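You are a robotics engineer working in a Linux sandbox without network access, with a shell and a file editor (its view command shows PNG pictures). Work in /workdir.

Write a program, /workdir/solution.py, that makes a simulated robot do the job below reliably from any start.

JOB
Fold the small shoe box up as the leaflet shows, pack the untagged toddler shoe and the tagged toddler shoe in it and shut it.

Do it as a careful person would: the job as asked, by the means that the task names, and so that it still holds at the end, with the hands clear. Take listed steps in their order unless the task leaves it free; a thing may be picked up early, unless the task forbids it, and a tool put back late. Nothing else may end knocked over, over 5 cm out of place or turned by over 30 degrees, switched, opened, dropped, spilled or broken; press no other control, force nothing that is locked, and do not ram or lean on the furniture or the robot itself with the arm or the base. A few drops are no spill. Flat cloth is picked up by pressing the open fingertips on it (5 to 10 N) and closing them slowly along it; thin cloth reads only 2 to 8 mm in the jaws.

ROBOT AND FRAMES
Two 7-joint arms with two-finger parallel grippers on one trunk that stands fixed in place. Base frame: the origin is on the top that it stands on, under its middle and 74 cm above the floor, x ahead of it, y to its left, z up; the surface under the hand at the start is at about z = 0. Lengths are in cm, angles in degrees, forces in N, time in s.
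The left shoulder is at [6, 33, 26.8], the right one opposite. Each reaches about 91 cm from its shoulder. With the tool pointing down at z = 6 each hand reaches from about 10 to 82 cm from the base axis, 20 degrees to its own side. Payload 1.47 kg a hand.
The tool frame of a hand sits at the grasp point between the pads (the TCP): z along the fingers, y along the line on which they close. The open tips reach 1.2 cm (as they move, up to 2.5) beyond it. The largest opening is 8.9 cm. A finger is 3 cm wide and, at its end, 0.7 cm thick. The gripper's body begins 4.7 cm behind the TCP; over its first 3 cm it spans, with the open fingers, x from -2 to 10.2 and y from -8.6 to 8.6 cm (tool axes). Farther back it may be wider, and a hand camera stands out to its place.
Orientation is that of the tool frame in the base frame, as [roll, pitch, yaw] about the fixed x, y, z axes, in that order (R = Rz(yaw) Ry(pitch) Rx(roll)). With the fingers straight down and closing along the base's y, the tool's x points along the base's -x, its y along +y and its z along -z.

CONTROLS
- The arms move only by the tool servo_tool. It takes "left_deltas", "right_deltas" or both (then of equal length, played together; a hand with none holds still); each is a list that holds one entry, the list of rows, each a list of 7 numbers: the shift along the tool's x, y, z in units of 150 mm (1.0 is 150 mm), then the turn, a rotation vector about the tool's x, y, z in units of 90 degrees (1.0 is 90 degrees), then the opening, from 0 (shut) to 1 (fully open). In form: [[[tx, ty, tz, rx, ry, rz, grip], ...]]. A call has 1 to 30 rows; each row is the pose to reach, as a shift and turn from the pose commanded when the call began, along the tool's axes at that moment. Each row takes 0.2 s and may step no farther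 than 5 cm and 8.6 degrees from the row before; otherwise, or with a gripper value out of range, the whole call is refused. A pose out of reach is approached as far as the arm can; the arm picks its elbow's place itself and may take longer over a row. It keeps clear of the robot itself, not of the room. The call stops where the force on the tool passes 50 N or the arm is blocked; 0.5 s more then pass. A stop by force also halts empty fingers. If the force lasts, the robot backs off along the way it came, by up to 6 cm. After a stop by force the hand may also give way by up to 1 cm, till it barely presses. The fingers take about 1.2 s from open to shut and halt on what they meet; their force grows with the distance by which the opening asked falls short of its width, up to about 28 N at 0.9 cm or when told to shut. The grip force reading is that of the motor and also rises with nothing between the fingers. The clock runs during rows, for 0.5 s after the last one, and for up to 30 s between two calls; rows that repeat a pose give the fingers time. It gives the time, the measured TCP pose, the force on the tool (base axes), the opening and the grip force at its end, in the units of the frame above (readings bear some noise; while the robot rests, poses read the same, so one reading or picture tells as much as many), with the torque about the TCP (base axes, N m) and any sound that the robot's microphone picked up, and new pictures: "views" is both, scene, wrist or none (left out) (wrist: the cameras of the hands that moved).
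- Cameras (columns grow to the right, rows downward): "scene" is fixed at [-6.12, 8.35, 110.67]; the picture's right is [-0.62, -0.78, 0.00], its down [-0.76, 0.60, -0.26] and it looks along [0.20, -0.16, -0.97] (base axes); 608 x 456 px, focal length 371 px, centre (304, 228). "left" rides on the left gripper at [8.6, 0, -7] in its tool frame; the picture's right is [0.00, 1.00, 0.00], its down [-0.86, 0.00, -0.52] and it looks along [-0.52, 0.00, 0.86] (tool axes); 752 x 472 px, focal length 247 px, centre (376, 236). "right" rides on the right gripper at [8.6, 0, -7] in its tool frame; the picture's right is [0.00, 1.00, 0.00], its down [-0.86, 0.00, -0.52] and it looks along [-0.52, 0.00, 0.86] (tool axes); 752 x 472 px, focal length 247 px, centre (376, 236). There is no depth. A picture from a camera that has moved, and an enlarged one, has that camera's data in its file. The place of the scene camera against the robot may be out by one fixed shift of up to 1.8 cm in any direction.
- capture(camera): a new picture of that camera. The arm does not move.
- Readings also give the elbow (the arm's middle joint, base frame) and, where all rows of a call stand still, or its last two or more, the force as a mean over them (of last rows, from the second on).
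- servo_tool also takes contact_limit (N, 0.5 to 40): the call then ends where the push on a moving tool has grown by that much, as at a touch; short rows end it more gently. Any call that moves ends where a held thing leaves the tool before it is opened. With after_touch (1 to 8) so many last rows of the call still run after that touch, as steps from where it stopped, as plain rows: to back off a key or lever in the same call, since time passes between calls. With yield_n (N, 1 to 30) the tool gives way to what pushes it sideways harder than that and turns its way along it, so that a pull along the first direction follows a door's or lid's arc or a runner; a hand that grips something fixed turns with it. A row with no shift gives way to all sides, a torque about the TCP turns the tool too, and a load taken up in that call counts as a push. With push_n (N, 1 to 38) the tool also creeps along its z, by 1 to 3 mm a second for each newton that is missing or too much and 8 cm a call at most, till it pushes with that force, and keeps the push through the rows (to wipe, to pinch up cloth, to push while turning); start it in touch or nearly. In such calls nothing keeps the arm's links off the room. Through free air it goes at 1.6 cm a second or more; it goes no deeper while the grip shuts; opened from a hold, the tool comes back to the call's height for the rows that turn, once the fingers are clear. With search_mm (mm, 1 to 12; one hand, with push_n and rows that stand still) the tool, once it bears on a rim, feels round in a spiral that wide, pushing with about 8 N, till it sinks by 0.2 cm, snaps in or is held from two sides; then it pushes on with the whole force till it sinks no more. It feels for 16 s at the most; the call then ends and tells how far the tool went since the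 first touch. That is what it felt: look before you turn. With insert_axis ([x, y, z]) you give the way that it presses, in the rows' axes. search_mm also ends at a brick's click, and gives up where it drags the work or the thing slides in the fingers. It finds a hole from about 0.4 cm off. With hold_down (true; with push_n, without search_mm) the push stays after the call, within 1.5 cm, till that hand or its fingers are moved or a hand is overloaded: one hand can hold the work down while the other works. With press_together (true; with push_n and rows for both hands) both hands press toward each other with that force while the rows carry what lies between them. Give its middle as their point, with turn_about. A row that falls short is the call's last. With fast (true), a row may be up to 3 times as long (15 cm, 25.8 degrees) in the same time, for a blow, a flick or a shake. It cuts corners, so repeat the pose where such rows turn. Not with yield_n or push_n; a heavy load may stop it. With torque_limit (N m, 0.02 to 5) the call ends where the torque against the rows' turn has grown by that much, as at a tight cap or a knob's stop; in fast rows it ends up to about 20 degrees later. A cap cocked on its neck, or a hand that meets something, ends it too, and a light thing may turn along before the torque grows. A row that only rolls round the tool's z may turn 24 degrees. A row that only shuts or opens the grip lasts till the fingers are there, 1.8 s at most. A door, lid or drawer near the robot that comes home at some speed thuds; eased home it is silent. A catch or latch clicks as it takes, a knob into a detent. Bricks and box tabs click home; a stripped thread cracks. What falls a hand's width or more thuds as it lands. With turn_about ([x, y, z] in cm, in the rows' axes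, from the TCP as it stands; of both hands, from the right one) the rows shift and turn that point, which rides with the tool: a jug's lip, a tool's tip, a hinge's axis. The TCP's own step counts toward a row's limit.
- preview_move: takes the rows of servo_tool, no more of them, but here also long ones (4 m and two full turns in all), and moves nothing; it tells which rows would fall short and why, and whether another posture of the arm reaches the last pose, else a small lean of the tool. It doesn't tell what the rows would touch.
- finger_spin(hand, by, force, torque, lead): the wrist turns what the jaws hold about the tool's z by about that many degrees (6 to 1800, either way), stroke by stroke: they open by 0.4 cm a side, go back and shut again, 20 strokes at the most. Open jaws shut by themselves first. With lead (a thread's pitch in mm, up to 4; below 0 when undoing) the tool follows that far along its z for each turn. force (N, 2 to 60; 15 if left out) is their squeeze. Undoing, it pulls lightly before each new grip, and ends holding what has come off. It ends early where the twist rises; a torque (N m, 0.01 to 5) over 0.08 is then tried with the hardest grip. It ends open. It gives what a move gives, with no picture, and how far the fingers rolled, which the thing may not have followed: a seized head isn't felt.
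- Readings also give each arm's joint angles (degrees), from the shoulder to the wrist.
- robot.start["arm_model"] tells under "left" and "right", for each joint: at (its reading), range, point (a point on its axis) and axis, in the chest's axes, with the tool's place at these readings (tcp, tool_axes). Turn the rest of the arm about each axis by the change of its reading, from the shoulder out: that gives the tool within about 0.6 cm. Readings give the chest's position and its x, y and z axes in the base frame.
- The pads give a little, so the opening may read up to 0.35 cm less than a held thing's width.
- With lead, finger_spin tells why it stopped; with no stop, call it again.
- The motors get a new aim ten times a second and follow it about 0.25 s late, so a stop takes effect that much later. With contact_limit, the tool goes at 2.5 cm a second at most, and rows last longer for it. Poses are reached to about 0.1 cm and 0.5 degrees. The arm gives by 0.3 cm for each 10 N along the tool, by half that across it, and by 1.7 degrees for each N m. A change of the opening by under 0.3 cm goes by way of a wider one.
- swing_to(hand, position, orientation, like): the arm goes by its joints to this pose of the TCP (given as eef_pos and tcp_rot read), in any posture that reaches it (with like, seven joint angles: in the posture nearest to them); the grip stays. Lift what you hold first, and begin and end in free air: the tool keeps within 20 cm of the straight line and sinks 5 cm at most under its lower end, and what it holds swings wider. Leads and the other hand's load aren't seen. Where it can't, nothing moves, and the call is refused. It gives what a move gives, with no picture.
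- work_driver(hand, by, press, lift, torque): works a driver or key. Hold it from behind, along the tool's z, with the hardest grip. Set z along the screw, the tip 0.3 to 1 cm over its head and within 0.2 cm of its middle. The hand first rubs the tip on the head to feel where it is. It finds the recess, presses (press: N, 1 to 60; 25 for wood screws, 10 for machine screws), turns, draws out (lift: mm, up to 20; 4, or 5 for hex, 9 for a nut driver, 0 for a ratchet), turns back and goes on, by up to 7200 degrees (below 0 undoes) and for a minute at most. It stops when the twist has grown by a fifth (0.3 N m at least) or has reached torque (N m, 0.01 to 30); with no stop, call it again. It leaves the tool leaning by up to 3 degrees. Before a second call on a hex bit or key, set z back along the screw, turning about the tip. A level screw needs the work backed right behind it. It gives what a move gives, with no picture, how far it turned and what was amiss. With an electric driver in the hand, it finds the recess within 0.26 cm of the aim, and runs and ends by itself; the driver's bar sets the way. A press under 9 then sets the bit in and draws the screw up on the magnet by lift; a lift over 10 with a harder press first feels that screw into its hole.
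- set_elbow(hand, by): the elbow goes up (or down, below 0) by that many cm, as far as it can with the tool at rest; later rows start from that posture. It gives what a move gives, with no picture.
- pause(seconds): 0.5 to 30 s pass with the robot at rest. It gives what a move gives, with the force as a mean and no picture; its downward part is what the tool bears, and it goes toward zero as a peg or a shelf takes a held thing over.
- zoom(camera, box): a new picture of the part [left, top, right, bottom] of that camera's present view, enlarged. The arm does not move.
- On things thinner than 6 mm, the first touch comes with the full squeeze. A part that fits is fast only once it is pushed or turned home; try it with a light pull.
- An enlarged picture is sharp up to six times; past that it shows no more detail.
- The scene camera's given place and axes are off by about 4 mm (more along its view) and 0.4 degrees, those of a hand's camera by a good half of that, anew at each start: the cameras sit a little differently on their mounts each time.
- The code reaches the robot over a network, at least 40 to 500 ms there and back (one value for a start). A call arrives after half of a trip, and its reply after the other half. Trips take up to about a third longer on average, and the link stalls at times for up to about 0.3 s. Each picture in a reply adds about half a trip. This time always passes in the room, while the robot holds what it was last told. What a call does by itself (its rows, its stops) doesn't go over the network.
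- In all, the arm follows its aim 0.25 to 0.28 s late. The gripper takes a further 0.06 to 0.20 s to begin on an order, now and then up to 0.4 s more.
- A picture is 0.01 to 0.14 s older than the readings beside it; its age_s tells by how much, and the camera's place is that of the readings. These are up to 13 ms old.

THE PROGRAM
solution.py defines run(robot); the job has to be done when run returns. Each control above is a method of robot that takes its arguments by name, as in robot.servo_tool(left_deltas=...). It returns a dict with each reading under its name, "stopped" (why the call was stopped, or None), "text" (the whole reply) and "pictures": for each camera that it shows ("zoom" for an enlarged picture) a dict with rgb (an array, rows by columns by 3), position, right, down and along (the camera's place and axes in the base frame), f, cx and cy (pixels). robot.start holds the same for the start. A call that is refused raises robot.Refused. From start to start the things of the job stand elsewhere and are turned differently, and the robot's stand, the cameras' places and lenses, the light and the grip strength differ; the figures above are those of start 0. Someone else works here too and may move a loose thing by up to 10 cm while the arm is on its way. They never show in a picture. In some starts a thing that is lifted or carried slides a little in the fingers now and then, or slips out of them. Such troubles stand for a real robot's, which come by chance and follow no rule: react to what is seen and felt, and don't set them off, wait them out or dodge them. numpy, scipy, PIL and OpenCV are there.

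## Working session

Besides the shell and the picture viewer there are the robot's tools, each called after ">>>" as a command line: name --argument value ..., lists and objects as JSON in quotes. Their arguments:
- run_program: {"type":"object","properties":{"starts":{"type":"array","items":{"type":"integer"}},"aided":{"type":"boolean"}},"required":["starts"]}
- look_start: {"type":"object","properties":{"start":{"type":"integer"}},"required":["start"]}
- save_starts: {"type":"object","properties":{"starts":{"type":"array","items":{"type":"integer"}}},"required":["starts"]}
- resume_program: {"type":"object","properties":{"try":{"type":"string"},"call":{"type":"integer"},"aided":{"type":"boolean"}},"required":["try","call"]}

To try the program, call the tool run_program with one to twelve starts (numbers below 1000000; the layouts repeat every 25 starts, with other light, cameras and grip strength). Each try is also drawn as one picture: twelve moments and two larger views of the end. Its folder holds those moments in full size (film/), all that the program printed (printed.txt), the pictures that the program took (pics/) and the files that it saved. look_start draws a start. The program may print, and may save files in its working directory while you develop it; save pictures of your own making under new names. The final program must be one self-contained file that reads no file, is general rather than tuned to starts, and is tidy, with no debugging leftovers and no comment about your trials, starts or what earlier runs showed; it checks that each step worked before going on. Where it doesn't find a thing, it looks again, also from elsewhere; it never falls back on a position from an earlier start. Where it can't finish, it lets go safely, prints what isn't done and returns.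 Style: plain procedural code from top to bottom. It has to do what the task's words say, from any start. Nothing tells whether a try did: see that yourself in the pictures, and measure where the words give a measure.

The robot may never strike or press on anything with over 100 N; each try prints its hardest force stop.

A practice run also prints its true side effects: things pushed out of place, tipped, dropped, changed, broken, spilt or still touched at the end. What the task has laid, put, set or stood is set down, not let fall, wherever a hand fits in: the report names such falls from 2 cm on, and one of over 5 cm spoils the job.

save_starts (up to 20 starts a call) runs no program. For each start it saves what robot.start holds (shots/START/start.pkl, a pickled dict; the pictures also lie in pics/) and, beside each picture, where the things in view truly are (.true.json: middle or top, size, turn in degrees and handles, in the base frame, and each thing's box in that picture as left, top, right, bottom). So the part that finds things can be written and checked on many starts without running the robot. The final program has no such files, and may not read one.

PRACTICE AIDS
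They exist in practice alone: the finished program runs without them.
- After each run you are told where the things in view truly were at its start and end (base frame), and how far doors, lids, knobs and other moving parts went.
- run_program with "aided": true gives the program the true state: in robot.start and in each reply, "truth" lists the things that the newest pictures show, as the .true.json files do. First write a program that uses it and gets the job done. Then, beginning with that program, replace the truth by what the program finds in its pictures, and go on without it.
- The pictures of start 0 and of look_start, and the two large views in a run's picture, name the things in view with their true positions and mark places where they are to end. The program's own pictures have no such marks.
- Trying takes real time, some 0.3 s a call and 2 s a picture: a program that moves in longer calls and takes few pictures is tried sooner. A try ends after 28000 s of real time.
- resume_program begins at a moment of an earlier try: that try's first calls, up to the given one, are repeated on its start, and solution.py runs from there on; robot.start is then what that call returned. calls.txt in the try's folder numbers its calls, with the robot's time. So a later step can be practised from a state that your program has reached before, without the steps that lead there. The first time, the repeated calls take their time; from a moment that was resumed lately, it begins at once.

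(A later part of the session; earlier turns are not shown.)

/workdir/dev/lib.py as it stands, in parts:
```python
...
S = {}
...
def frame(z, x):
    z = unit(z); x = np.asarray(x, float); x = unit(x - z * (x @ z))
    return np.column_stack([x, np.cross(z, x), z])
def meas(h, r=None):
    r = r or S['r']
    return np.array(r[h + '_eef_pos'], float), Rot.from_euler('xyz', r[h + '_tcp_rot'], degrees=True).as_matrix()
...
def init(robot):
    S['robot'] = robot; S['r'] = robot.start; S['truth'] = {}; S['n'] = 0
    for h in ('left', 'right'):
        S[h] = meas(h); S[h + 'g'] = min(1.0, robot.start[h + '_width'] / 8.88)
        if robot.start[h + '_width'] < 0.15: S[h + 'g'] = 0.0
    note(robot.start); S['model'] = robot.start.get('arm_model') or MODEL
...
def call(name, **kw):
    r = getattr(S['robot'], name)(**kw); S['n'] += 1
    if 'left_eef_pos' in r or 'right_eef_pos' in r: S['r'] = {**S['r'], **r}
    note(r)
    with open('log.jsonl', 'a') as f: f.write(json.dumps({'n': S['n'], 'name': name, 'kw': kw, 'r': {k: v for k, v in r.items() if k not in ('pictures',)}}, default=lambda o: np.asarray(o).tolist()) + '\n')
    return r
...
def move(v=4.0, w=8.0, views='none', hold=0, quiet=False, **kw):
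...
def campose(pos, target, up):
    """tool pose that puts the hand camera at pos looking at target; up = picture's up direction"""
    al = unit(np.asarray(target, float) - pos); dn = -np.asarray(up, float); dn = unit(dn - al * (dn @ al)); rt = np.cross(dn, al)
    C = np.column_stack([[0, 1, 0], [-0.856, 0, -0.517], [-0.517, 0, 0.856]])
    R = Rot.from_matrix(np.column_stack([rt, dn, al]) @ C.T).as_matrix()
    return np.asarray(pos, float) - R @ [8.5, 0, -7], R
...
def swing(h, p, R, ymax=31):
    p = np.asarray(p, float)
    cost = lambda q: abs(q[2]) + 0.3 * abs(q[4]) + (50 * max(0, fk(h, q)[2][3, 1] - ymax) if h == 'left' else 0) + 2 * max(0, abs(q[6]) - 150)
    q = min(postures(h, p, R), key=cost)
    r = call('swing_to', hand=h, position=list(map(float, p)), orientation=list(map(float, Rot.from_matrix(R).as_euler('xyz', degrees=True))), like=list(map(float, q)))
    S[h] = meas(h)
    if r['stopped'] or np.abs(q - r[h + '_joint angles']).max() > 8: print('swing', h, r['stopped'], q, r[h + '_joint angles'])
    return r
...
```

```bash
cd /workdir; ls; ls dev; cat dev/lib.py
```

```text
__pycache__
dev
last.sh
m.png
ortho0.png
pics
runs
shots
solution.py
start0
e1.py
e2.py
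e3.py
e4.py
e5.py
e6.py
e7.py
e8.py
e9.py
lib.py
mk.sh
import numpy as np, cv2, json, pickle
from scipy.spatial.transform import Rotation as Rot
np.set_printoptions(precision=2, suppress=True, linewidth=200)
S = {}
def unit(v):
    v = np.asarray(v, float); return v / np.linalg.norm(v)
def rot(axis, deg):
    return Rot.from_rotvec(unit(axis) * np.radians(deg)).as_matrix()
def frame(z, x):
    z = unit(z); x = np.asarray(x, float); x = unit(x - z * (x @ z))
    return np.column_stack([x, np.cross(z, x), z])
def meas(h, r=None):
    r = r or S['r']
    return np.array(r[h + '_eef_pos'], float), Rot.from_euler('xyz', r[h + '_tcp_rot'], degrees=True).as_matrix()
def force(h): return np.array(S['r'][h + '_wrist_force'], float)
def init(robot):
    S['robot'] = robot; S['r'] = robot.start; S['truth'] = {}; S['n'] = 0
    for h in ('left', 'right'):
        S[h] = meas(h); S[h + 'g'] = min(1.0, robot.start[h + '_width'] / 8.88)
        if robot.start[h + '_width'] < 0.15: S[h + 'g'] = 0.0
    note(robot.start); S['model'] = robot.start.get('arm_model') or MODEL
def note(r):
    for o in r.get('truth', []) or []:
        S['truth'][o['name'].replace('small shoe box ', '')] = o
def call(name, **kw):
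    r = getattr(S['robot'], name)(**kw); S['n'] += 1
    if 'left_eef_pos' in r or 'right_eef_pos' in r: S['r'] = {**S['r'], **r}
    note(r)
    with open('log.jsonl', 'a') as f: f.write(json.dumps({'n': S['n'], 'name': name, 'kw': kw, 'r': {k: v for k, v in r.items() if k not in ('pictures',)}}, default=lambda o: np.asarray(o).tolist()) + '\n')
    return r
def steps(a, b, v, w):
    return max(1, int(np.ceil(max(np.linalg.norm(b[0] - a[0]) / v, np.degrees(Rot.from_matrix(a[1].T @ b[1]).magnitude()) / w))))
def between(a, b, n):
    d = Rot.from_matrix(a[1].T @ b[1]).as_rotvec()
    return [(a[0] + (b[0] - a[0]) * k / n, a[1] @ Rot.from_rotvec(d * k / n).as_matrix(), a[2] + (b[2] - a[2]) * k / n) for k in range(1, n + 1)]
def rows_of(h, seq):
    p0, R0 = S[h]
    return [[*map(float, R0.T @ (p - p0) / 15), *map(float, Rot.from_matrix(R0.T @ R).as_rotvec() / (np.pi / 2)), float(np.clip(g, 0, 1))] for p, R, g in seq]
def move(v=4.0, w=8.0, views='none', hold=0, quiet=False, **kw):
    paths = {h: kw.pop(h) for h in ('left', 'right') if h in kw}
    cur = {h: (*S[h], S[h + 'g']) for h in paths}; seq = {h: [] for h in paths}
    for i in range(max(len(p) for p in paths.values())):
        nxt = {}
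        for h, p in paths.items():
            q = tuple(p[min(i, len(p) - 1)]) + (None, None)
            nxt[h] = (cur[h][0] if q[0] is None else np.asarray(q[0], float), cur[h][1] if q[1] is None else q[1], cur[h][2] if q[2] is None else q[2])
        n = max(steps(cur[h], nxt[h], v, w) for h in paths)
        for h in paths: seq[h] += between(cur[h], nxt[h], n)
        cur = nxt
    for h in paths: seq[h] += [seq[h][-1]] * hold
    N = len(next(iter(seq.values())))
    for i in range(0, N, 30):
        r = call('servo_tool', views=views if i + 30 >= N else 'none', **{h + '_deltas': [rows_of(h, seq[h][i:i + 30])] for h in paths}, **kw)
        off = False
        for h in paths:
            p, R, g = seq[h][min(i + 29, N - 1)]; S[h] = (p, R); S[h + 'g'] = g
            m = meas(h); e = np.linalg.norm(m[0] - p); a = np.degrees(Rot.from_matrix(m[1].T @ R).magnitude())
            if r['stopped'] or e > 0.8 or a > 3 or 'push_n' in kw or 'yield_n' in kw:
                S[h] = m
                if not quiet and not ('contact_limit' in kw and 'changed by' in (r['stopped'] or '')) and (r['stopped'] or e > 0.8 or a > 3): print('  !', S['n'], h, (r['stopped'] or '')[:110], 'err %.2f %.1f' % (e, a), m[0], force(h), '' if r['stopped'] else extra(r)[:200])
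                off = off or bool(r['stopped'])
        if off: break
    return r
def extra(r):
    return ' | '.join(l for l in r['text'].split('\n') if not l.startswith(('t:', 'left_', 'right_', 'chest')))
def boxframe():
    b = S['truth']['small shoe box']; a = np.radians(b['yaw'])
    return np.array([b['centre'][0], b['centre'][1], 0.0]), rot([0, 0, 1], b['yaw'])
def angles():
    return {k: o['now'] for k, o in S['truth'].items() if 'now' in o}
def campose(pos, target, up):
    """tool pose that puts the hand camera at pos looking at target; up = picture's up direction"""
    al = unit(np.asarray(target, float) - pos); dn = -np.asarray(up, float); dn = unit(dn - al * (dn @ al)); rt = np.cross(dn, al)
    C = np.column_stack([[0, 1, 0], [-0.856, 0, -0.517], [-0.517, 0, 0.856]])
    R = Rot.from_matrix(np.column_stack([rt, dn, al]) @ C.T).as_matrix()
    return np.asarray(pos, float) - R @ [8.5, 0, -7], R
DOWN = frame([0, 0, -1], [-1, 0, 0])
def fk(h, q):
    m = S['model'][h]; R = np.eye(3); t = np.array([0, 0, 26.8]); pts = []; axs = []
    A = np.array(m['axis']); Qs = Rot.from_rotvec(A * np.radians(np.array(q) - m['at'])[:, None]).as_matrix()
    for a, p, Q in zip(A, np.array(m['point']), Qs):
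        pts.append(R @ p + t); axs.append(R @ a); t = t + R @ (p - Q @ p); R = R @ Q
    return R @ m['tcp'] + t, R @ np.array(m['tool_axes']).T, np.array(pts), np.array(axs)
def ik(h, p, R, q0, free=range(7), n=25):
    q = np.array(q0, float); lo, hi = np.array(S['model'][h]['range']).T; free = list(free)
    for it in range(n):
        P, Q, pts, axs = fk(h, q)
        e = np.r_[(p - P) / 30, Rot.from_matrix(R @ Q.T).as_rotvec()]
        if np.linalg.norm(e) < 1e-3: break
        J = np.vstack([np.cross(axs, P - pts).T / 30, axs.T])[:, free]
        d = J.T @ np.linalg.solve(J @ J.T + 1e-4 * np.eye(6), e)
        q[free] += np.degrees(d) * min(1, 0.4 / (np.abs(d).max() + 1e-9)); q = np.clip(q, lo + 2, hi - 2)
    return q, np.linalg.norm(e)
def postures(h, p, R):
    s = 1 if h == 'left' else -1; wr = p - R[:, 2] * 15
    az = -s * np.degrees(np.arctan2(wr[1] - 33 * s, wr[0] - 6)); out = []
    for j7 in (-110, 110):
        q, e = ik(h, p, R, [az, 0, 0, 120, 0, 60, j7], (0, 1, 3, 4, 5, 6), 40)
        if e > 1e-2: continue
        for sg in (1, -1):
            r = q.copy()
            for j3 in range(0, 91, 10):
                r[2] = sg * j3; r, e = ik(h, p, R, r, (0, 1, 3, 4, 5, 6))
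                if e < 1e-2: out.append(r.copy())
    return out
def swing(h, p, R, ymax=31):
    p = np.asarray(p, float)
    cost = lambda q: abs(q[2]) + 0.3 * abs(q[4]) + (50 * max(0, fk(h, q)[2][3, 1] - ymax) if h == 'left' else 0) + 2 * max(0, abs(q[6]) - 150)
    q = min(postures(h, p, R), key=cost)
    r = call('swing_to', hand=h, position=list(map(float, p)), orientation=list(map(float, Rot.from_matrix(R).as_euler('xyz', degrees=True))), like=list(map(float, q)))
    S[h] = meas(h)
    if r['stopped'] or np.abs(q - r[h + '_joint angles']).max() > 8: print('swing', h, r['stopped'], q, r[h + '_joint angles'])
    return r
def short(k): return ''.join(w[0] for w in k.split()) if k != 'lid' else 'lid'
def rep(tag, h=None, look=None):
    if look:
        for k in [k for k, o in S['truth'].items() if 'now' in o]: del S['truth'][k]
        for c in look.split(): call('capture', camera=c)
    s = '%3d %5.1f %s' % (S['n'], S['r']['t'], tag)
    for k in ([h] if h else []):
        s += ' p%s F%s w%.2f' % (meas(k)[0], np.array(S['r'].get(k + '_wrist_force')), S['r'][k + '_width'])
    if look:
        b = S['truth'].get('small shoe box', {})
        s += ' box%s %s t%s ' % (b.get('centre'), b.get('yaw'), b.get('tilt')) + ' '.join('%s=%.0f' % (short(k), a) for k, a in sorted(angles().items()) if abs(a) > 0.9)
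    print(s)
def still(h, n=3, **kw):
    return move(**{h: [(None,)]}, hold=n - 1, **kw)
MODEL = {'left': {'at': [29.89, 9.88, 11.12, 99.28, -2.01, 71.02, -138.5], 'range': [[-175.0, 175.0], [-116.0, 118.0], [-175.0, 175.0], [-3.0, 181.0], [-175.0, 175.0], [-95.0, 178.0], [-175.0, 175.0]], 'point': [[6.0, 33.0, 0.0], [6.0, 33.0, 0.0], [10.36, 30.49, 28.87], [14.26, 27.09, 27.98], [40.58, 4.16, 24.17], [40.58, 4.16, 24.17], [46.27, -0.88, 14.47]], 'axis': [[0.0, 0.0, -1.0], [0.4983, 0.867, 0.0], [-0.1488, 0.0855, -0.9852], [0.6537, 0.756, -0.0331], [-0.7082, 0.6266, 0.3252], [0.6627, 0.7489, 0.0], [0.0, 0.0, 1.0]], 'slides': [False, False, False, False, False, False, False], 'tcp': [46.27, -0.88, -0.51], 'tool_axes': [[-1.0, 0.0, 0.0], [0.0, 1.0, 0.0], [0.0, 0.0, -1.0]]}, 'right': {'at': [-87.65, -14.83, -1.04, 124.34, -0.28, 70.49, 91.44], 'range': [[-175.0, 175.0], [-116.0, 118.0], [-175.0, 175.0], [-3.0, 181.0], [-175.0, 175.0], [-95.0, 178.0], [-175.0, 175.0]], 'point': [[6.0, -33.0, 0.0], [6.0, -33.0, 0.0], [5.69, -25.51, 28.33], [5.81, -30.58, 29.67], [6.64, -65.44, 25.54], [6.64, -65.44, 25.54], [6.83, -73.04, 15.84]], 'axis': [[0.0, 0.0, 1.0], [0.9992, 0.041, 0.0], [-0.0105, 0.2557, 0.9667], [0.9997, 0.0234, 0.0046], [0.0237, -0.9423, -0.334], [0.9997, 0.0251, 0.0], [0.0, 0.0, -1.0]], 'slides': [False, False, False, False, False, False, False], 'tcp': [6.83, -73.04, 0.86], 'tool_axes': [[-1.0, -0.0001, 0.0], [-0.0001, 1.0, 0.0], [0.0, 0.0, -1.0]]}}

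TIP = 2.43
def tcp(pt, R, off=(0, 0, TIP)): return np.asarray(pt, float) - R @ np.asarray(off, float)
def lowest(R):
    return np.array([-1.5 * np.sign(round(R[2, 0], 3)), -0.7 * np.sign(round(R[2, 1], 3)), TIP])
def mforce(h): return np.array(S['r'].get(h + '_mean force', S['r'][h + '_wrist_force']))
def bf():
    T = S['truth']; c = np.array(T['small shoe box']['centre']) * [1, 1, 0]; yaw = T['small shoe box']['yaw']
    return c, rot([0, 0, 1], yaw)
def setbox(c=None, yaw=None):
    if c is None: S['c'], S['B'] = bf()
    else: S['c'], S['B'] = np.array([c[0], c[1], 0.]), rot([0, 0, 1], yaw)
def W(u, v, z): return S['c'] + S['B'] @ [u, v, z]
def D(u, v, z): return S['B'] @ np.array([u, v, z], float)
def inbox(p): return S['B'].T @ (p - S['c'])
def tipz(g): return 2.43 - 1.25 * g ** 2
def press(h, pt, R, g, n=20, hold=True):
    off = lowest(R) * [1, 0 if g else 1, 0] + [0, 0, tipz(g)]
    move(**{h: [(tcp(pt + [0, 0, 3], R, off), R, g), (tcp(pt + [0, 0, .7], R, off), R, g)]})
    move(**{h: [(tcp(pt + [0, 0, -.6], R, off), R, g)]}, v=.15, contact_limit=3)
    still(h, 8, push_n=n, **({'hold_down': True} if hold else {}))
def up(h, dz=4):
    move(**{h: [(S[h][0] + [0, 0, dz],)]}, hold=2, quiet=True); S[h] = meas(h)
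def truebox(cam):
    S['truth'] = {}
    for c in cam.split(): call('capture', camera=c)
    T = S['truth']; c = np.array(T['small shoe box']['centre'], float); num = 0
    for k, q in (('tuck flap', 23.27j), ('lid', 12.17j), ('back wall', 5.7j), ('front wall', -5.7j), ('left outer wall', -8.05), ('right outer wall', 8.05), ('left wall top', -14.45), ('right wall top', 14.45)):
        if k in T and abs(T[k]['pivot'][2]) < .25: d = T[k]['pivot'] - c; num += complex(d[0], d[1]) * np.conj(q)
    setbox(c, np.degrees(np.angle(num)) if num else T['small shoe box']['yaw'])
def drag2(pl, pr, c1, yaw1, n=9):
    yaw0 = np.degrees(np.arctan2(S['B'][1, 0], S['B'][0, 0])); dy = (yaw1 - yaw0 + 180) % 360 - 180
    c0 = S['c']; c1 = np.array([c1[0], c1[1], 0.]); P = {'left': pl, 'right': pr}
    at = lambda h, t, z: c0 + (c1 - c0) * t + rot([0, 0, 1], yaw0 + dy * t) @ [*P[h], 0] + [0, 0, z]
    move(**{h: [(at(h, 0, 8), None, 0), (at(h, 0, 3.3), None, 0)] for h in P}, hold=1)
    move(**{h: [(at(h, 0, 2.6),)] for h in P}, v=.2)
    move(**{h: [(None,)] for h in P}, hold=4, push_n=n)
    z = {h: S[h][0][2] for h in P}; R = {h: S[h][1] for h in P}
    move(**{h: [(at(h, t, z[h]), rot([0, 0, 1], dy * t) @ R[h]) for t in np.linspace(0, 1, 6)[1:]] for h in P}, v=.5, push_n=n)
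    move(**{h: [(S[h][0] + [0, 0, 12],)] for h in P}, hold=2, quiet=True)
    for h in P: S[h] = meas(h)
```

```bash
cd /workdir; cat dev/e9.py; cat dev/mk.sh; ls start0 start0/pics shots/0 shots/0/* | head -60
```

```text
def run(robot):
    init(robot); setbox((24.2,10.4),178.3)
    Rl=frame(D(.3,.2,-.93),D(-1,0,0))
    swing('left',W(-6,-1,10),Rl)
    press('left',W(-3,0,.17),Rl,0,14); rep('hold','left')
    R0=frame([0,0,-1],D(0,1,0)); off=np.array([-1.5,0,TIP])
    def T(v,z,t=0):
        R=rot(D(1,0,0),-t)@R0
        return (tcp(W(0,v,z),R,off),R,0)
    swing('right',*T(30.3,8)[:2])
    here=lambda:inbox(meas('right')[0]+meas('right')[1]@off)
    def st(tag): rep('%s %s F%s'%(tag,here()[1:],(S['B'].T@mforce('right'))[1:]),None,'scene')
    move(right=[T(30.3,.6)],hold=2); move(right=[T(30.3,-.6)],v=.1,contact_limit=1.5); z0=here()[2]
    move(right=[T(29.7,z0-.06),T(29.1,z0-.06)],v=.15,hold=2); st('edge')
    P=lambda c,r,a,t=0:T(c+r*np.cos(np.radians(a)),r*np.sin(np.radians(a)),t)
    move(right=[P(23.3,5.8,a) for a in range(5,36,5)],v=.3,hold=2); st('tuck')
    move(right=[T(27.2,3.2,20),T(25.8,2.8,40)],v=.3,w=4,hold=2); st('tilt'); print(S['right'][1][:,2]@D(0,1,0))
    for a in (15,25,40,55,70):
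        move(right=[P(5.7,20,a,40)],v=1,hold=2); st('a%d'%a)
    for a in (85,100):
        move(right=[P(5.7,19,a,30)],v=1,hold=2); st('a%d'%a)
    move(right=[P(5.7,21,80,30),T(22,22,20)],v=2,hold=4); st('free')
#!/bin/bash
cd /workdir/dev; cat lib.py "$@" > /workdir/solution.py; python3 -m py_compile /workdir/solution.py
shots/0/start.pkl

shots/0:
pics
start.pkl

shots/0/pics:
000_left.json
000_left.png
000_left.true.json
000_right.json
000_right.png
000_right.true.json
000_scene.json
000_scene.png
000_scene.true.json

start0:
pics

start0/pics:
000_left.json
000_left.png
000_right.json
000_right.png
000_scene.json
000_scene.png
```

View /workdir/start0/pics/000_scene.png

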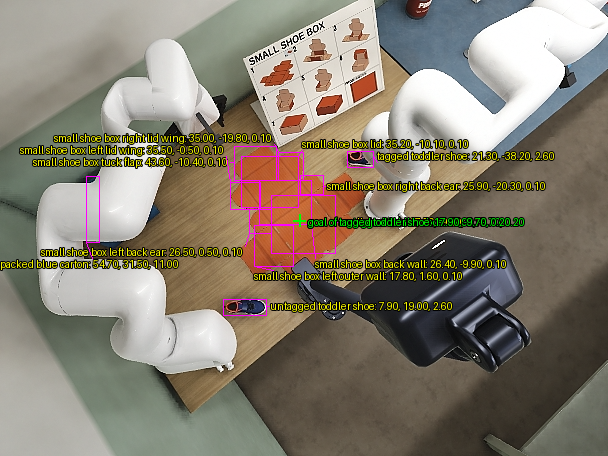

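View /workdir/start0/pics/000_left.png

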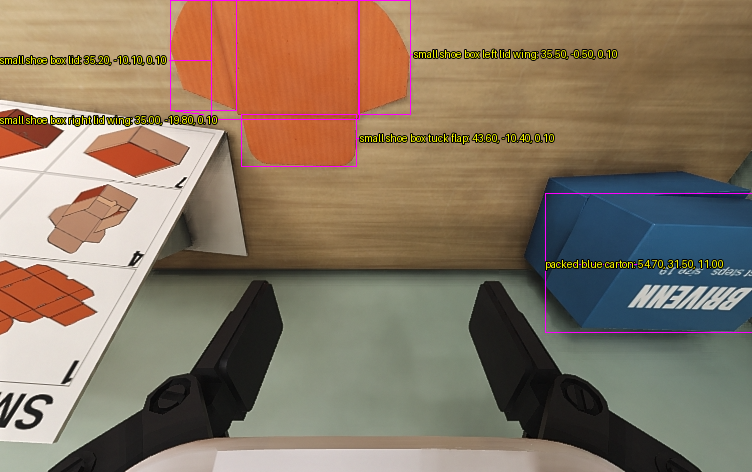

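```bash
cd /workdir; ls runs; ls runs/001*/pics runs/002*/pics | head -40; python3 - <<'E'
import json,glob
for s in range(13):
    T={}
    for f in glob.glob(f'shots/{s}/pics/*.true.json'):
        j=json.load(open(f))
        for o in (j if isinstance(j,list) else j.get('things',j.get('truth',[]))):
            T[o['name']]=o
    print(s,' | '.join('%s %s %s'%(k[:14],[round(x,1) for x in o.get('centre',o.get('top',[]))][:2],o.get('yaw')) for k,o in T.items() if 'now' not in o))
E
```

```text
002_start0
003_start0
004_start0
005_start0
006_start0
007_start0
008_start0
009_start1
010_start1
011_start1
012_start1
013_start1
014_start1
015_start1
runs/002_start0/pics:
000_left.json
000_left.png
000_right.json
000_right.png
000_scene.json
000_scene.png
001_zoom.json
001_zoom.png
002_zoom.json
002_zoom.png
003_zoom.json
003_zoom.png
004_zoom.json
004_zoom.png
005_zoom.json
005_zoom.png
006_zoom.json
006_zoom.png
0 small shoe box [17.5, -9.6] -92.0 | untagged toddl [7.9, 19.0] 142.0 | small shoe box [17.9, -9.7] -92.0 | tagged toddler [21.3, -38.2] 142.0 | heel light [15.5, -94.0] -95.0 | packed blue ca [54.7, 31.5] -92.0 | cell lid [22.5, -94.0] -90.0 | shank [5.5, -99.0] -98.0
1 small shoe box [24.3, 4.8] 169.0 | untagged toddl [24.7, 33.3] 138.0 | small shoe box [24.3, 4.4] 169.0 | tagged toddler [25.0, -42.8] -26.0 | box leaflet [48.7, -28.1] -102.0 | packed blue ca [54.7, 41.5] -92.0
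2 small shoe box [11.8, 17.9] -84.0 | untagged toddl [17.0, 42.8] -82.0 | small shoe box [12.2, 17.9] -84.0 | tagged toddler [25.3, -12.8] 45.0 | box leaflet [51.0, -10.7] -90.0
3 small shoe box [1.4, 16.4] -82.0 | untagged toddl [28.9, 31.4] 81.0 | small shoe box [1.8, 16.5] -82.0 | tagged toddler [18.9, -9.1] 171.0 | packed blue ca [49.5, 57.0] -87.0 | box leaflet [44.4, -17.2] -95.0
4 small shoe box [17.0, 13.8] -93.0 | untagged toddl [25.7, 32.3] 121.0 | small shoe box [17.4, 13.8] -93.0 | tagged toddler [19.0, -21.1] 3.0 | packed blue ca [54.5, 52.0] -87.0 | box leaflet [47.1, -22.3] -82.0
5 small shoe box [2.5, 16.7] -93.0 | untagged toddl [15.8, 46.5] -124.0 | small shoe box [2.9, 16.7] -93.0 | tagged toddler [21.3, -10.4] -58.0 | box leaflet [46.5, -10.1] -89.0
6 small shoe box [4.7, 18.1] -88.0 | untagged toddl [9.7, 52.7] 152.0 | small shoe box [5.1, 18.1] -88.0 | tagged toddler [16.3, -16.3] 32.0 | box leaflet [43.6, -16.5] -94.0
7 small shoe box [18.7, 16.9] -67.0 | untagged toddl [20.6, 39.8] 66.0 | small shoe box [19.0, 17.0] -67.0 | tagged toddler [18.9, -24.9] -107.0 | box leaflet [52.4, -23.9] -88.0
8 small shoe box [11.3, -14.2] -88.0 | untagged toddl [18.3, 14.1] -162.0 | tagged toddler [21.2, -37.6] -67.0 | heel light [15.5, -94.0] -95.0 | cell lid [22.5, -94.0] -90.0 | shank [5.5, -99.0] -98.0 | box leaflet [48.3, -44.4] -86.0 | cell rest [29.0, -94.0] -90.0 | packed blue ca [54.7, 31.5] -92.0
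9 small shoe box [12.6, 12.9] -89.0 | untagged toddl [26.2, 28.0] 92.0 | small shoe box [13.0, 12.9] -89.0 | tagged toddler [28.1, -21.2] -153.0 | packed blue ca [54.5, 52.0] -87.0 | box leaflet [48.2, -26.3] -99.0
10 small shoe box [17.3, 7.3] -100.0 | untagged toddl [35.4, 30.7] 63.0 | small shoe box [17.7, 7.3] -100.0 | tagged toddler [19.4, -31.1] 52.0 | box leaflet [48.7, -33.7] -96.0 | packed blue ca [54.5, 42.0] -87.0
11 small shoe box [12.5, 13.7] -78.0 | untagged toddl [17.1, 48.4] 135.0 | small shoe box [12.9, 13.8] -78.0 | tagged toddler [20.4, -16.4] -92.0 | box leaflet [46.9, -15.8] -85.0
12 small shoe box [17.4, -12.6] -71.0 | untagged toddl [17.5, 17.1] -76.0 | small shoe box [17.8, -12.5] -71.0 | tagged toddler [21.6, -37.0] 128.0 | heel light [15.5, -94.0] -95.0ls: cannot access 'runs/001*/pics': No such file or directory
```

```bash
cd /workdir
python3 - <<'E'
import json
L=[json.loads(l) for l in open('/workdir/runs/015_start1/log.jsonl')]
seen=set()
for l in L:
    r=l['r']; ex=[x for x in r['text'].split('\n') if not x.startswith(('t:','left_e','right_e','chest','left_t','right_t','left_w','right_w','left_g','right_g','left_j','right_j'))]
    print(l['n'],l['name'],[k for k in l['kw'] if 'delt' not in k],[k for k in r if k not in seen],' | '.join(ex)[:420]); seen|=set(r)
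E
cat > dev/e10.py <<'E'
def run(robot):
    init(robot)
    move(left=[((30,8,22),frame([0,0,-1],[-1,0,0]),0)],hold=3)
    p,R=campose(np.array([30,-24,28.]),[30,8,28],[0,0,1])
    try: swing('right',p,R)
    except Exception as e:
        print(e); p,R=campose(np.array([30,-24,28.]),[30,8,28],[0,0,-1]); swing('right',p,R)
    out=[]
    for x in ([-1,0,0],[0,-1,0]):
        for g in (0,.5,1):
            move(left=[(None,frame([0,0,-1],x),g)],hold=6)
            r=call('zoom',camera='right',box=[226,86,526,386]); out.append((meas('left'),S['r']['left_width'],r['pictures']['zoom']))
    pickle.dump(out,open('grip.pkl','wb'))
E
cd dev; ./mk.sh e10.py
```

```text
1 swing_to ['hand', 'position', 'orientation', 'like'] ['stopped', 'text', 't', 'left_eef_pos', 'left_tcp_rot', 'left_wrist_force', 'left_wrist_torque', 'left_width', 'left_gripper_force', 'left_joint angles', 'left_elbow', 'right_eef_pos', 'right_tcp_rot', 'right_wrist_force', 'right_wrist_torque', 'right_width', 'right_gripper_force', 'right_joint angles', 'right_elbow', 'chest position', 'chest axes', 'truth'] 
2 servo_tool ['views'] ["left joints allow a turn about the tool's z of"] left joints allow a turn about the tool's z of: [180.0, -170.0]
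3 servo_tool ['views', 'contact_limit'] ['stopped in row 7 (left hand)'] left joints allow a turn about the tool's z of: [180.0, -170.0] | stopped in row 7 (left hand): the force on the tool changed by as much as was asked; the commanded pose now lies on the row's line, as far along as the tool got
4 servo_tool ['views', 'push_n', 'hold_down'] ['left_mean force', 'left_still pressing with', 'right_mean force'] left_mean force: [-1.73, 3.42, 13.69] | left_still pressing with: 14 | right_mean force: [0.03, 0.16, -0.06] | left joints allow a turn about the tool's z of: [180.0, -170.0]
5 swing_to ['hand', 'position', 'orientation', 'like'] [] left_still pressing with: 14
6 servo_tool ['views'] ["right joints allow a turn about the tool's z of"] left_mean force: [-1.6, 3.28, 14.61] | left_still pressing with: 14 | right_mean force: [0.74, 0.33, -0.32] | right joints allow a turn about the tool's z of: [60.0, -340.0]
7 servo_tool ['views', 'contact_limit'] ['stopped in row 9 (right hand)'] left_still pressing with: 14 | right joints allow a turn about the tool's z of: [50.0, -340.0] | stopped in row 9 (right hand): the force on the tool changed by as much as was asked; the commanded pose now lies on the row's line, as far along as the tool got
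8 servo_tool ['views'] [] left_mean force: [-1.47, 2.98, 14.54] | left_still pressing with: 14 | right_mean force: [0.22, -2.2, 3.95] | right joints allow a turn about the tool's z of: [60.0, -350.0]
9 capture ['camera'] ['taken'] taken
10 servo_tool ['views'] [] left_mean force: [-1.33, 3.0, 14.29] | left_still pressing with: 14 | right_mean force: [0.02, -0.07, 0.5] | right joints allow a turn about the tool's z of: [60.0, -350.0]
11 capture ['camera'] [] taken
12 servo_tool ['views'] ['right hand out of reach, approached as far as the arm can'] left_still pressing with: 14 | right hand out of reach, approached as far as the arm can: row 11 (row 11: the arm would meet the robot's body; short by 0.2 cm and 4.0 degrees) | right joints allow a turn about the tool's z of: [40.0, -300.0]
13 capture ['camera'] [] taken
14 servo_tool ['views'] [] left_still pressing with: 14 | right hand out of reach, approached as far as the arm can: row 2 (row 2: joint 4 at its end (1 is at the shoulder); short by 0.7 cm and 1.0 degrees) | right joints allow a turn about the tool's z of: [40.0, -300.0]
15 capture ['camera'] [] taken
16 servo_tool ['views'] [] left_still pressing with: 14 | right hand out of reach, approached as far as the arm can: row 2 (row 2: joint 4 at its end (1 is at the shoulder); short by 1.0 cm and 0.0 degrees) | right joints allow a turn about the tool's z of: [40.0, -300.0]
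17 capture ['camera'] [] taken
18 servo_tool ['views'] [] left_still pressing with: 14 | right hand out of reach, approached as far as the arm can: row 2 (row 2: the arm would meet the robot's body; short by 0.4 cm and 0.0 degrees) | right joints allow a turn about the tool's z of: [40.0, -310.0]
19 capture ['camera'] [] taken
20 servo_tool ['views'] [] left_still pressing with: 14 | right hand out of reach, approached as far as the arm can: row 1 (row 1: the arm would meet the robot's body; short by 0.9 cm and 0.0 degrees) | right joints allow a turn about the tool's z of: [30.0, -310.0]
21 capture ['camera'] [] taken
22 servo_tool ['views'] [] left_mean force: [-1.39, 2.62, 13.86] | left_still pressing with: 14 | right_mean force: [-0.09, -0.07, 0.27] | right joints allow a turn about the tool's z of: [80.0, -360.0]
23 capture ['camera'] [] taken
24 servo_tool ['views'] [] left_mean force: [-1.34, 2.41, 14.5] | left_still pressing with: 14 | right_mean force: [0.11, 0.16, 0.19] | right joints allow a turn about the tool's z of: [70.0, -360.0]
25 capture ['camera'] [] taken
26 servo_tool ['views'] [] left_mean force: [-1.25, 2.48, 13.84] | left_still pressing with: 14 | right_mean force: [0.37, 0.11, -0.05] | right joints allow a turn about the tool's z of: [50.0, -360.0]
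27 capture ['camera'] [] taken
28 servo_tool ['views'] [] left_mean force: [-1.35, 2.29, 14.1] | left_still pressing with: 14 | right_mean force: [0.11, -0.27, -0.13] | right joints allow a turn about the tool's z of: [100.0, -360.0]
29 capture ['camera'] [] taken
```

>>> run_program --starts '[1]'

```text
start 1: the program ran to its end; ended at 26 s after 14 calls; force stops 0; side effects: none; picture: runs/016_start1/film.png
truly, at the start (base frame, cm): small shoe box middle [24.3, 4.8, 0.1], turned 169.0 degrees; untagged toddler shoe middle [24.7, 33.3, 2.6], turned 138.0 degrees; small shoe box inside top [24.3, 4.4, 0.2], turned 169.0 degrees; tagged toddler shoe middle [25.0, -42.8, 2.6], turned -26.0 degrees; box leaflet middle [48.7, -28.1, 13.3], turned -102.0 degrees; small shoe box left lid wing middle [30.5, -14.5, 0.1], turned to 0.0 degrees (shut 90.0, open 0.0); small shoe box left back ear middle [32.9, -5.7, 0.1], turned to 0.0 degrees (shut 90.0, open 0.0); small shoe box left inner wall middle [42.1, 1.5, 0.1], turned to 0.0 degrees (shut 90.0, open 0.0); small shoe box left wall top middle [38.8, 2.1, 0.1], turned to 0.0 degrees (shut 90.0, open 0.0); small shoe box left outer wall middle [35.4, 2.7, 0.1], turned to -0.0 degrees (shut 90.0, open 0.0); small shoe box lid middle [21.0, -12.5, 0.1], turned to -0.0 degrees (shut 90.0, open 0.0); small shoe box back wall middle [22.7, -3.9, 0.1], turned to -0.0 degrees (shut 90.0, open 0.0); small shoe box left front ear middle [36.2, 11.5, 0.1], turned to -0.0 degrees (shut 90.0, open 0.0); small shoe box tuck flap middle [19.5, -20.9, 0.1], turned to -0.0 degrees (shut 90.0, open 0.0); small shoe box front wall middle [26.0, 13.5, 0.1], turned to 0.0 degrees (shut 90.0, open 0.0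); packed blue carton middle [54.7, 41.5, 11.0], turned -92.0 degrees
truly, at the end (base frame, cm): small shoe box middle [24.3, 4.8, 0.1], turned 169.0 degrees; untagged toddler shoe middle [24.7, 33.3, 2.6], turned 138.0 degrees; small shoe box inside top [24.3, 4.4, 0.2], turned 169.0 degrees; tagged toddler shoe middle [25.0, -42.8, 2.6], turned -26.0 degrees; small shoe box front wall middle [26.0, 13.5, 0.1], turned to 0.0 degrees (shut 90.0, open 0.0); small shoe box left front ear middle [36.2, 11.5, 0.1], turned to -0.0 degrees (shut 90.0, open 0.0); small shoe box left outer wall middle [35.4, 2.7, 0.1], turned to -0.0 degrees (shut 90.0, open 0.0); small shoe box left wall top middle [38.8, 2.1, 0.1], turned to 0.0 degrees (shut 90.0, open 0.0); small shoe box left inner wall middle [42.1, 1.5, 0.1], turned to 0.0 degrees (shut 90.0, open 0.0); small shoe box back wall middle [22.7, -3.9, 0.1], turned to -0.0 degrees (shut 90.0, open 0.0); small shoe box left back ear middle [32.9, -5.7, 0.1], turned to 0.0 degrees (shut 90.0, open 0.0); small shoe box right front ear middle [15.8, 15.4, 0.1], turned to -0.0 degrees (shut 90.0, open 0.0); small shoe box right outer wall middle [13.2, 7.0, 0.1], turned to -0.0 degrees (shut 90.0, open 0.0); small shoe box right back ear middle [12.5, -1.8, 0.1], turned to 0.0 degrees (shut 90.0, open 0.0); small shoe box right wall top middle [9.9, 7.6, 0.1], turned to 0.0 degrees (shut 90.0, open 0.0); small shoe box lid middle [21.0, -12.5, 0.1], turned to -0.0 degrees (shut 90.0, open 0.0)
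truly, parts that move: small shoe box left lid wing turns from 90 (shut) to 0 (open) degrees: 0 at the start, 0 to 0 on the way, 0 at the end; small shoe box left back ear turns from 90 (shut) to 0 (open) degrees: 0 at the start, 0 to 0 on the way, 0 at the end; small shoe box left inner wall turns from 90 (shut) to 0 (open) degrees: 0 at the start, 0 to 0 on the way, 0 at the end; small shoe box left wall top turns from 90 (shut) to 0 (open) degrees: 0 at the start, 0 to 0 on the way, 0 at the end; small shoe box left outer wall turns from 90 (shut) to 0 (open) degrees: -0 at the start, -0 to -0 on the way, -0 at the end; small shoe box lid turns from 90 (shut) to 0 (open) degrees: -0 at the start, -0 to -0 on the way, -0 at the end; small shoe box back wall turns from 90 (shut) to 0 (open) degrees: -0 at the start, -0 to -0 on the way, -0 at the end; small shoe box left front ear turns from 90 (shut) to 0 (open) degrees: -0 at the start, -0 to -0 on the way, -0 at the end
min() iterable argument is empty
```

```bash
cd /workdir; python3 - <<'E'
import pickle,numpy as np,cv2
o=pickle.load(open('runs/016_start1/grip.pkl','rb'))
ims=[]
for i,((p,R),w,c) in enumerate(o):
    # rectify onto the plane through tool axis facing camera
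    a=R[:,0] if i<3 else R[:,1]
    s=18; U,V=np.meshgrid((np.arange(460)-230)/s,(np.arange(460)-400)/s)
    P=p+U[...,None]*a+V[...,None]*R[:,2]-np.array(c['position'])
    z=P@c['along']; x=P@c['right']/z*c['f']+c['cx']; y=P@c['down']/z*c['f']+c['cy']
    im=cv2.remap(c['rgb'],x.astype('f4'),y.astype('f4'),1)
    im=(255*(im/255.)**.6).astype('u1')
    for k in range(-12,13,2):
        cv2.line(im,(230+k*s,0),(230+k*s,460),(0,200,0) if k else (255,0,0),1); cv2.putText(im,str(k),(230+k*s-8,10),0,.35,(255,0,0))
    for k in range(-22,4,2):
        cv2.line(im,(0,400+k*s),(460,400+k*s),(0,200,0) if k else (255,0,0),1); cv2.putText(im,str(k),(0,400+k*s),0,.35,(255,0,0))
    print(w,c['position'],p)
    ims.append(im)
cv2.imwrite('m.png',np.vstack([np.hstack(ims[:3]),np.hstack(ims[3:])])[...,::-1])
E
```

```text
0.0 [ 29.86 -24.14  27.92] [29.98  8.12 21.92]
4.47 [ 29.86 -24.14  27.92] [29.98  8.12 21.92]
8.85 [ 29.86 -24.14  27.92] [29.98  8.12 21.91]
0.0 [ 29.86 -24.14  27.92] [30.    7.97 21.96]
4.49 [ 29.86 -24.14  27.92] [30.    7.97 21.96]
8.9 [ 29.86 -24.14  27.92] [30.    7.97 21.95]
```

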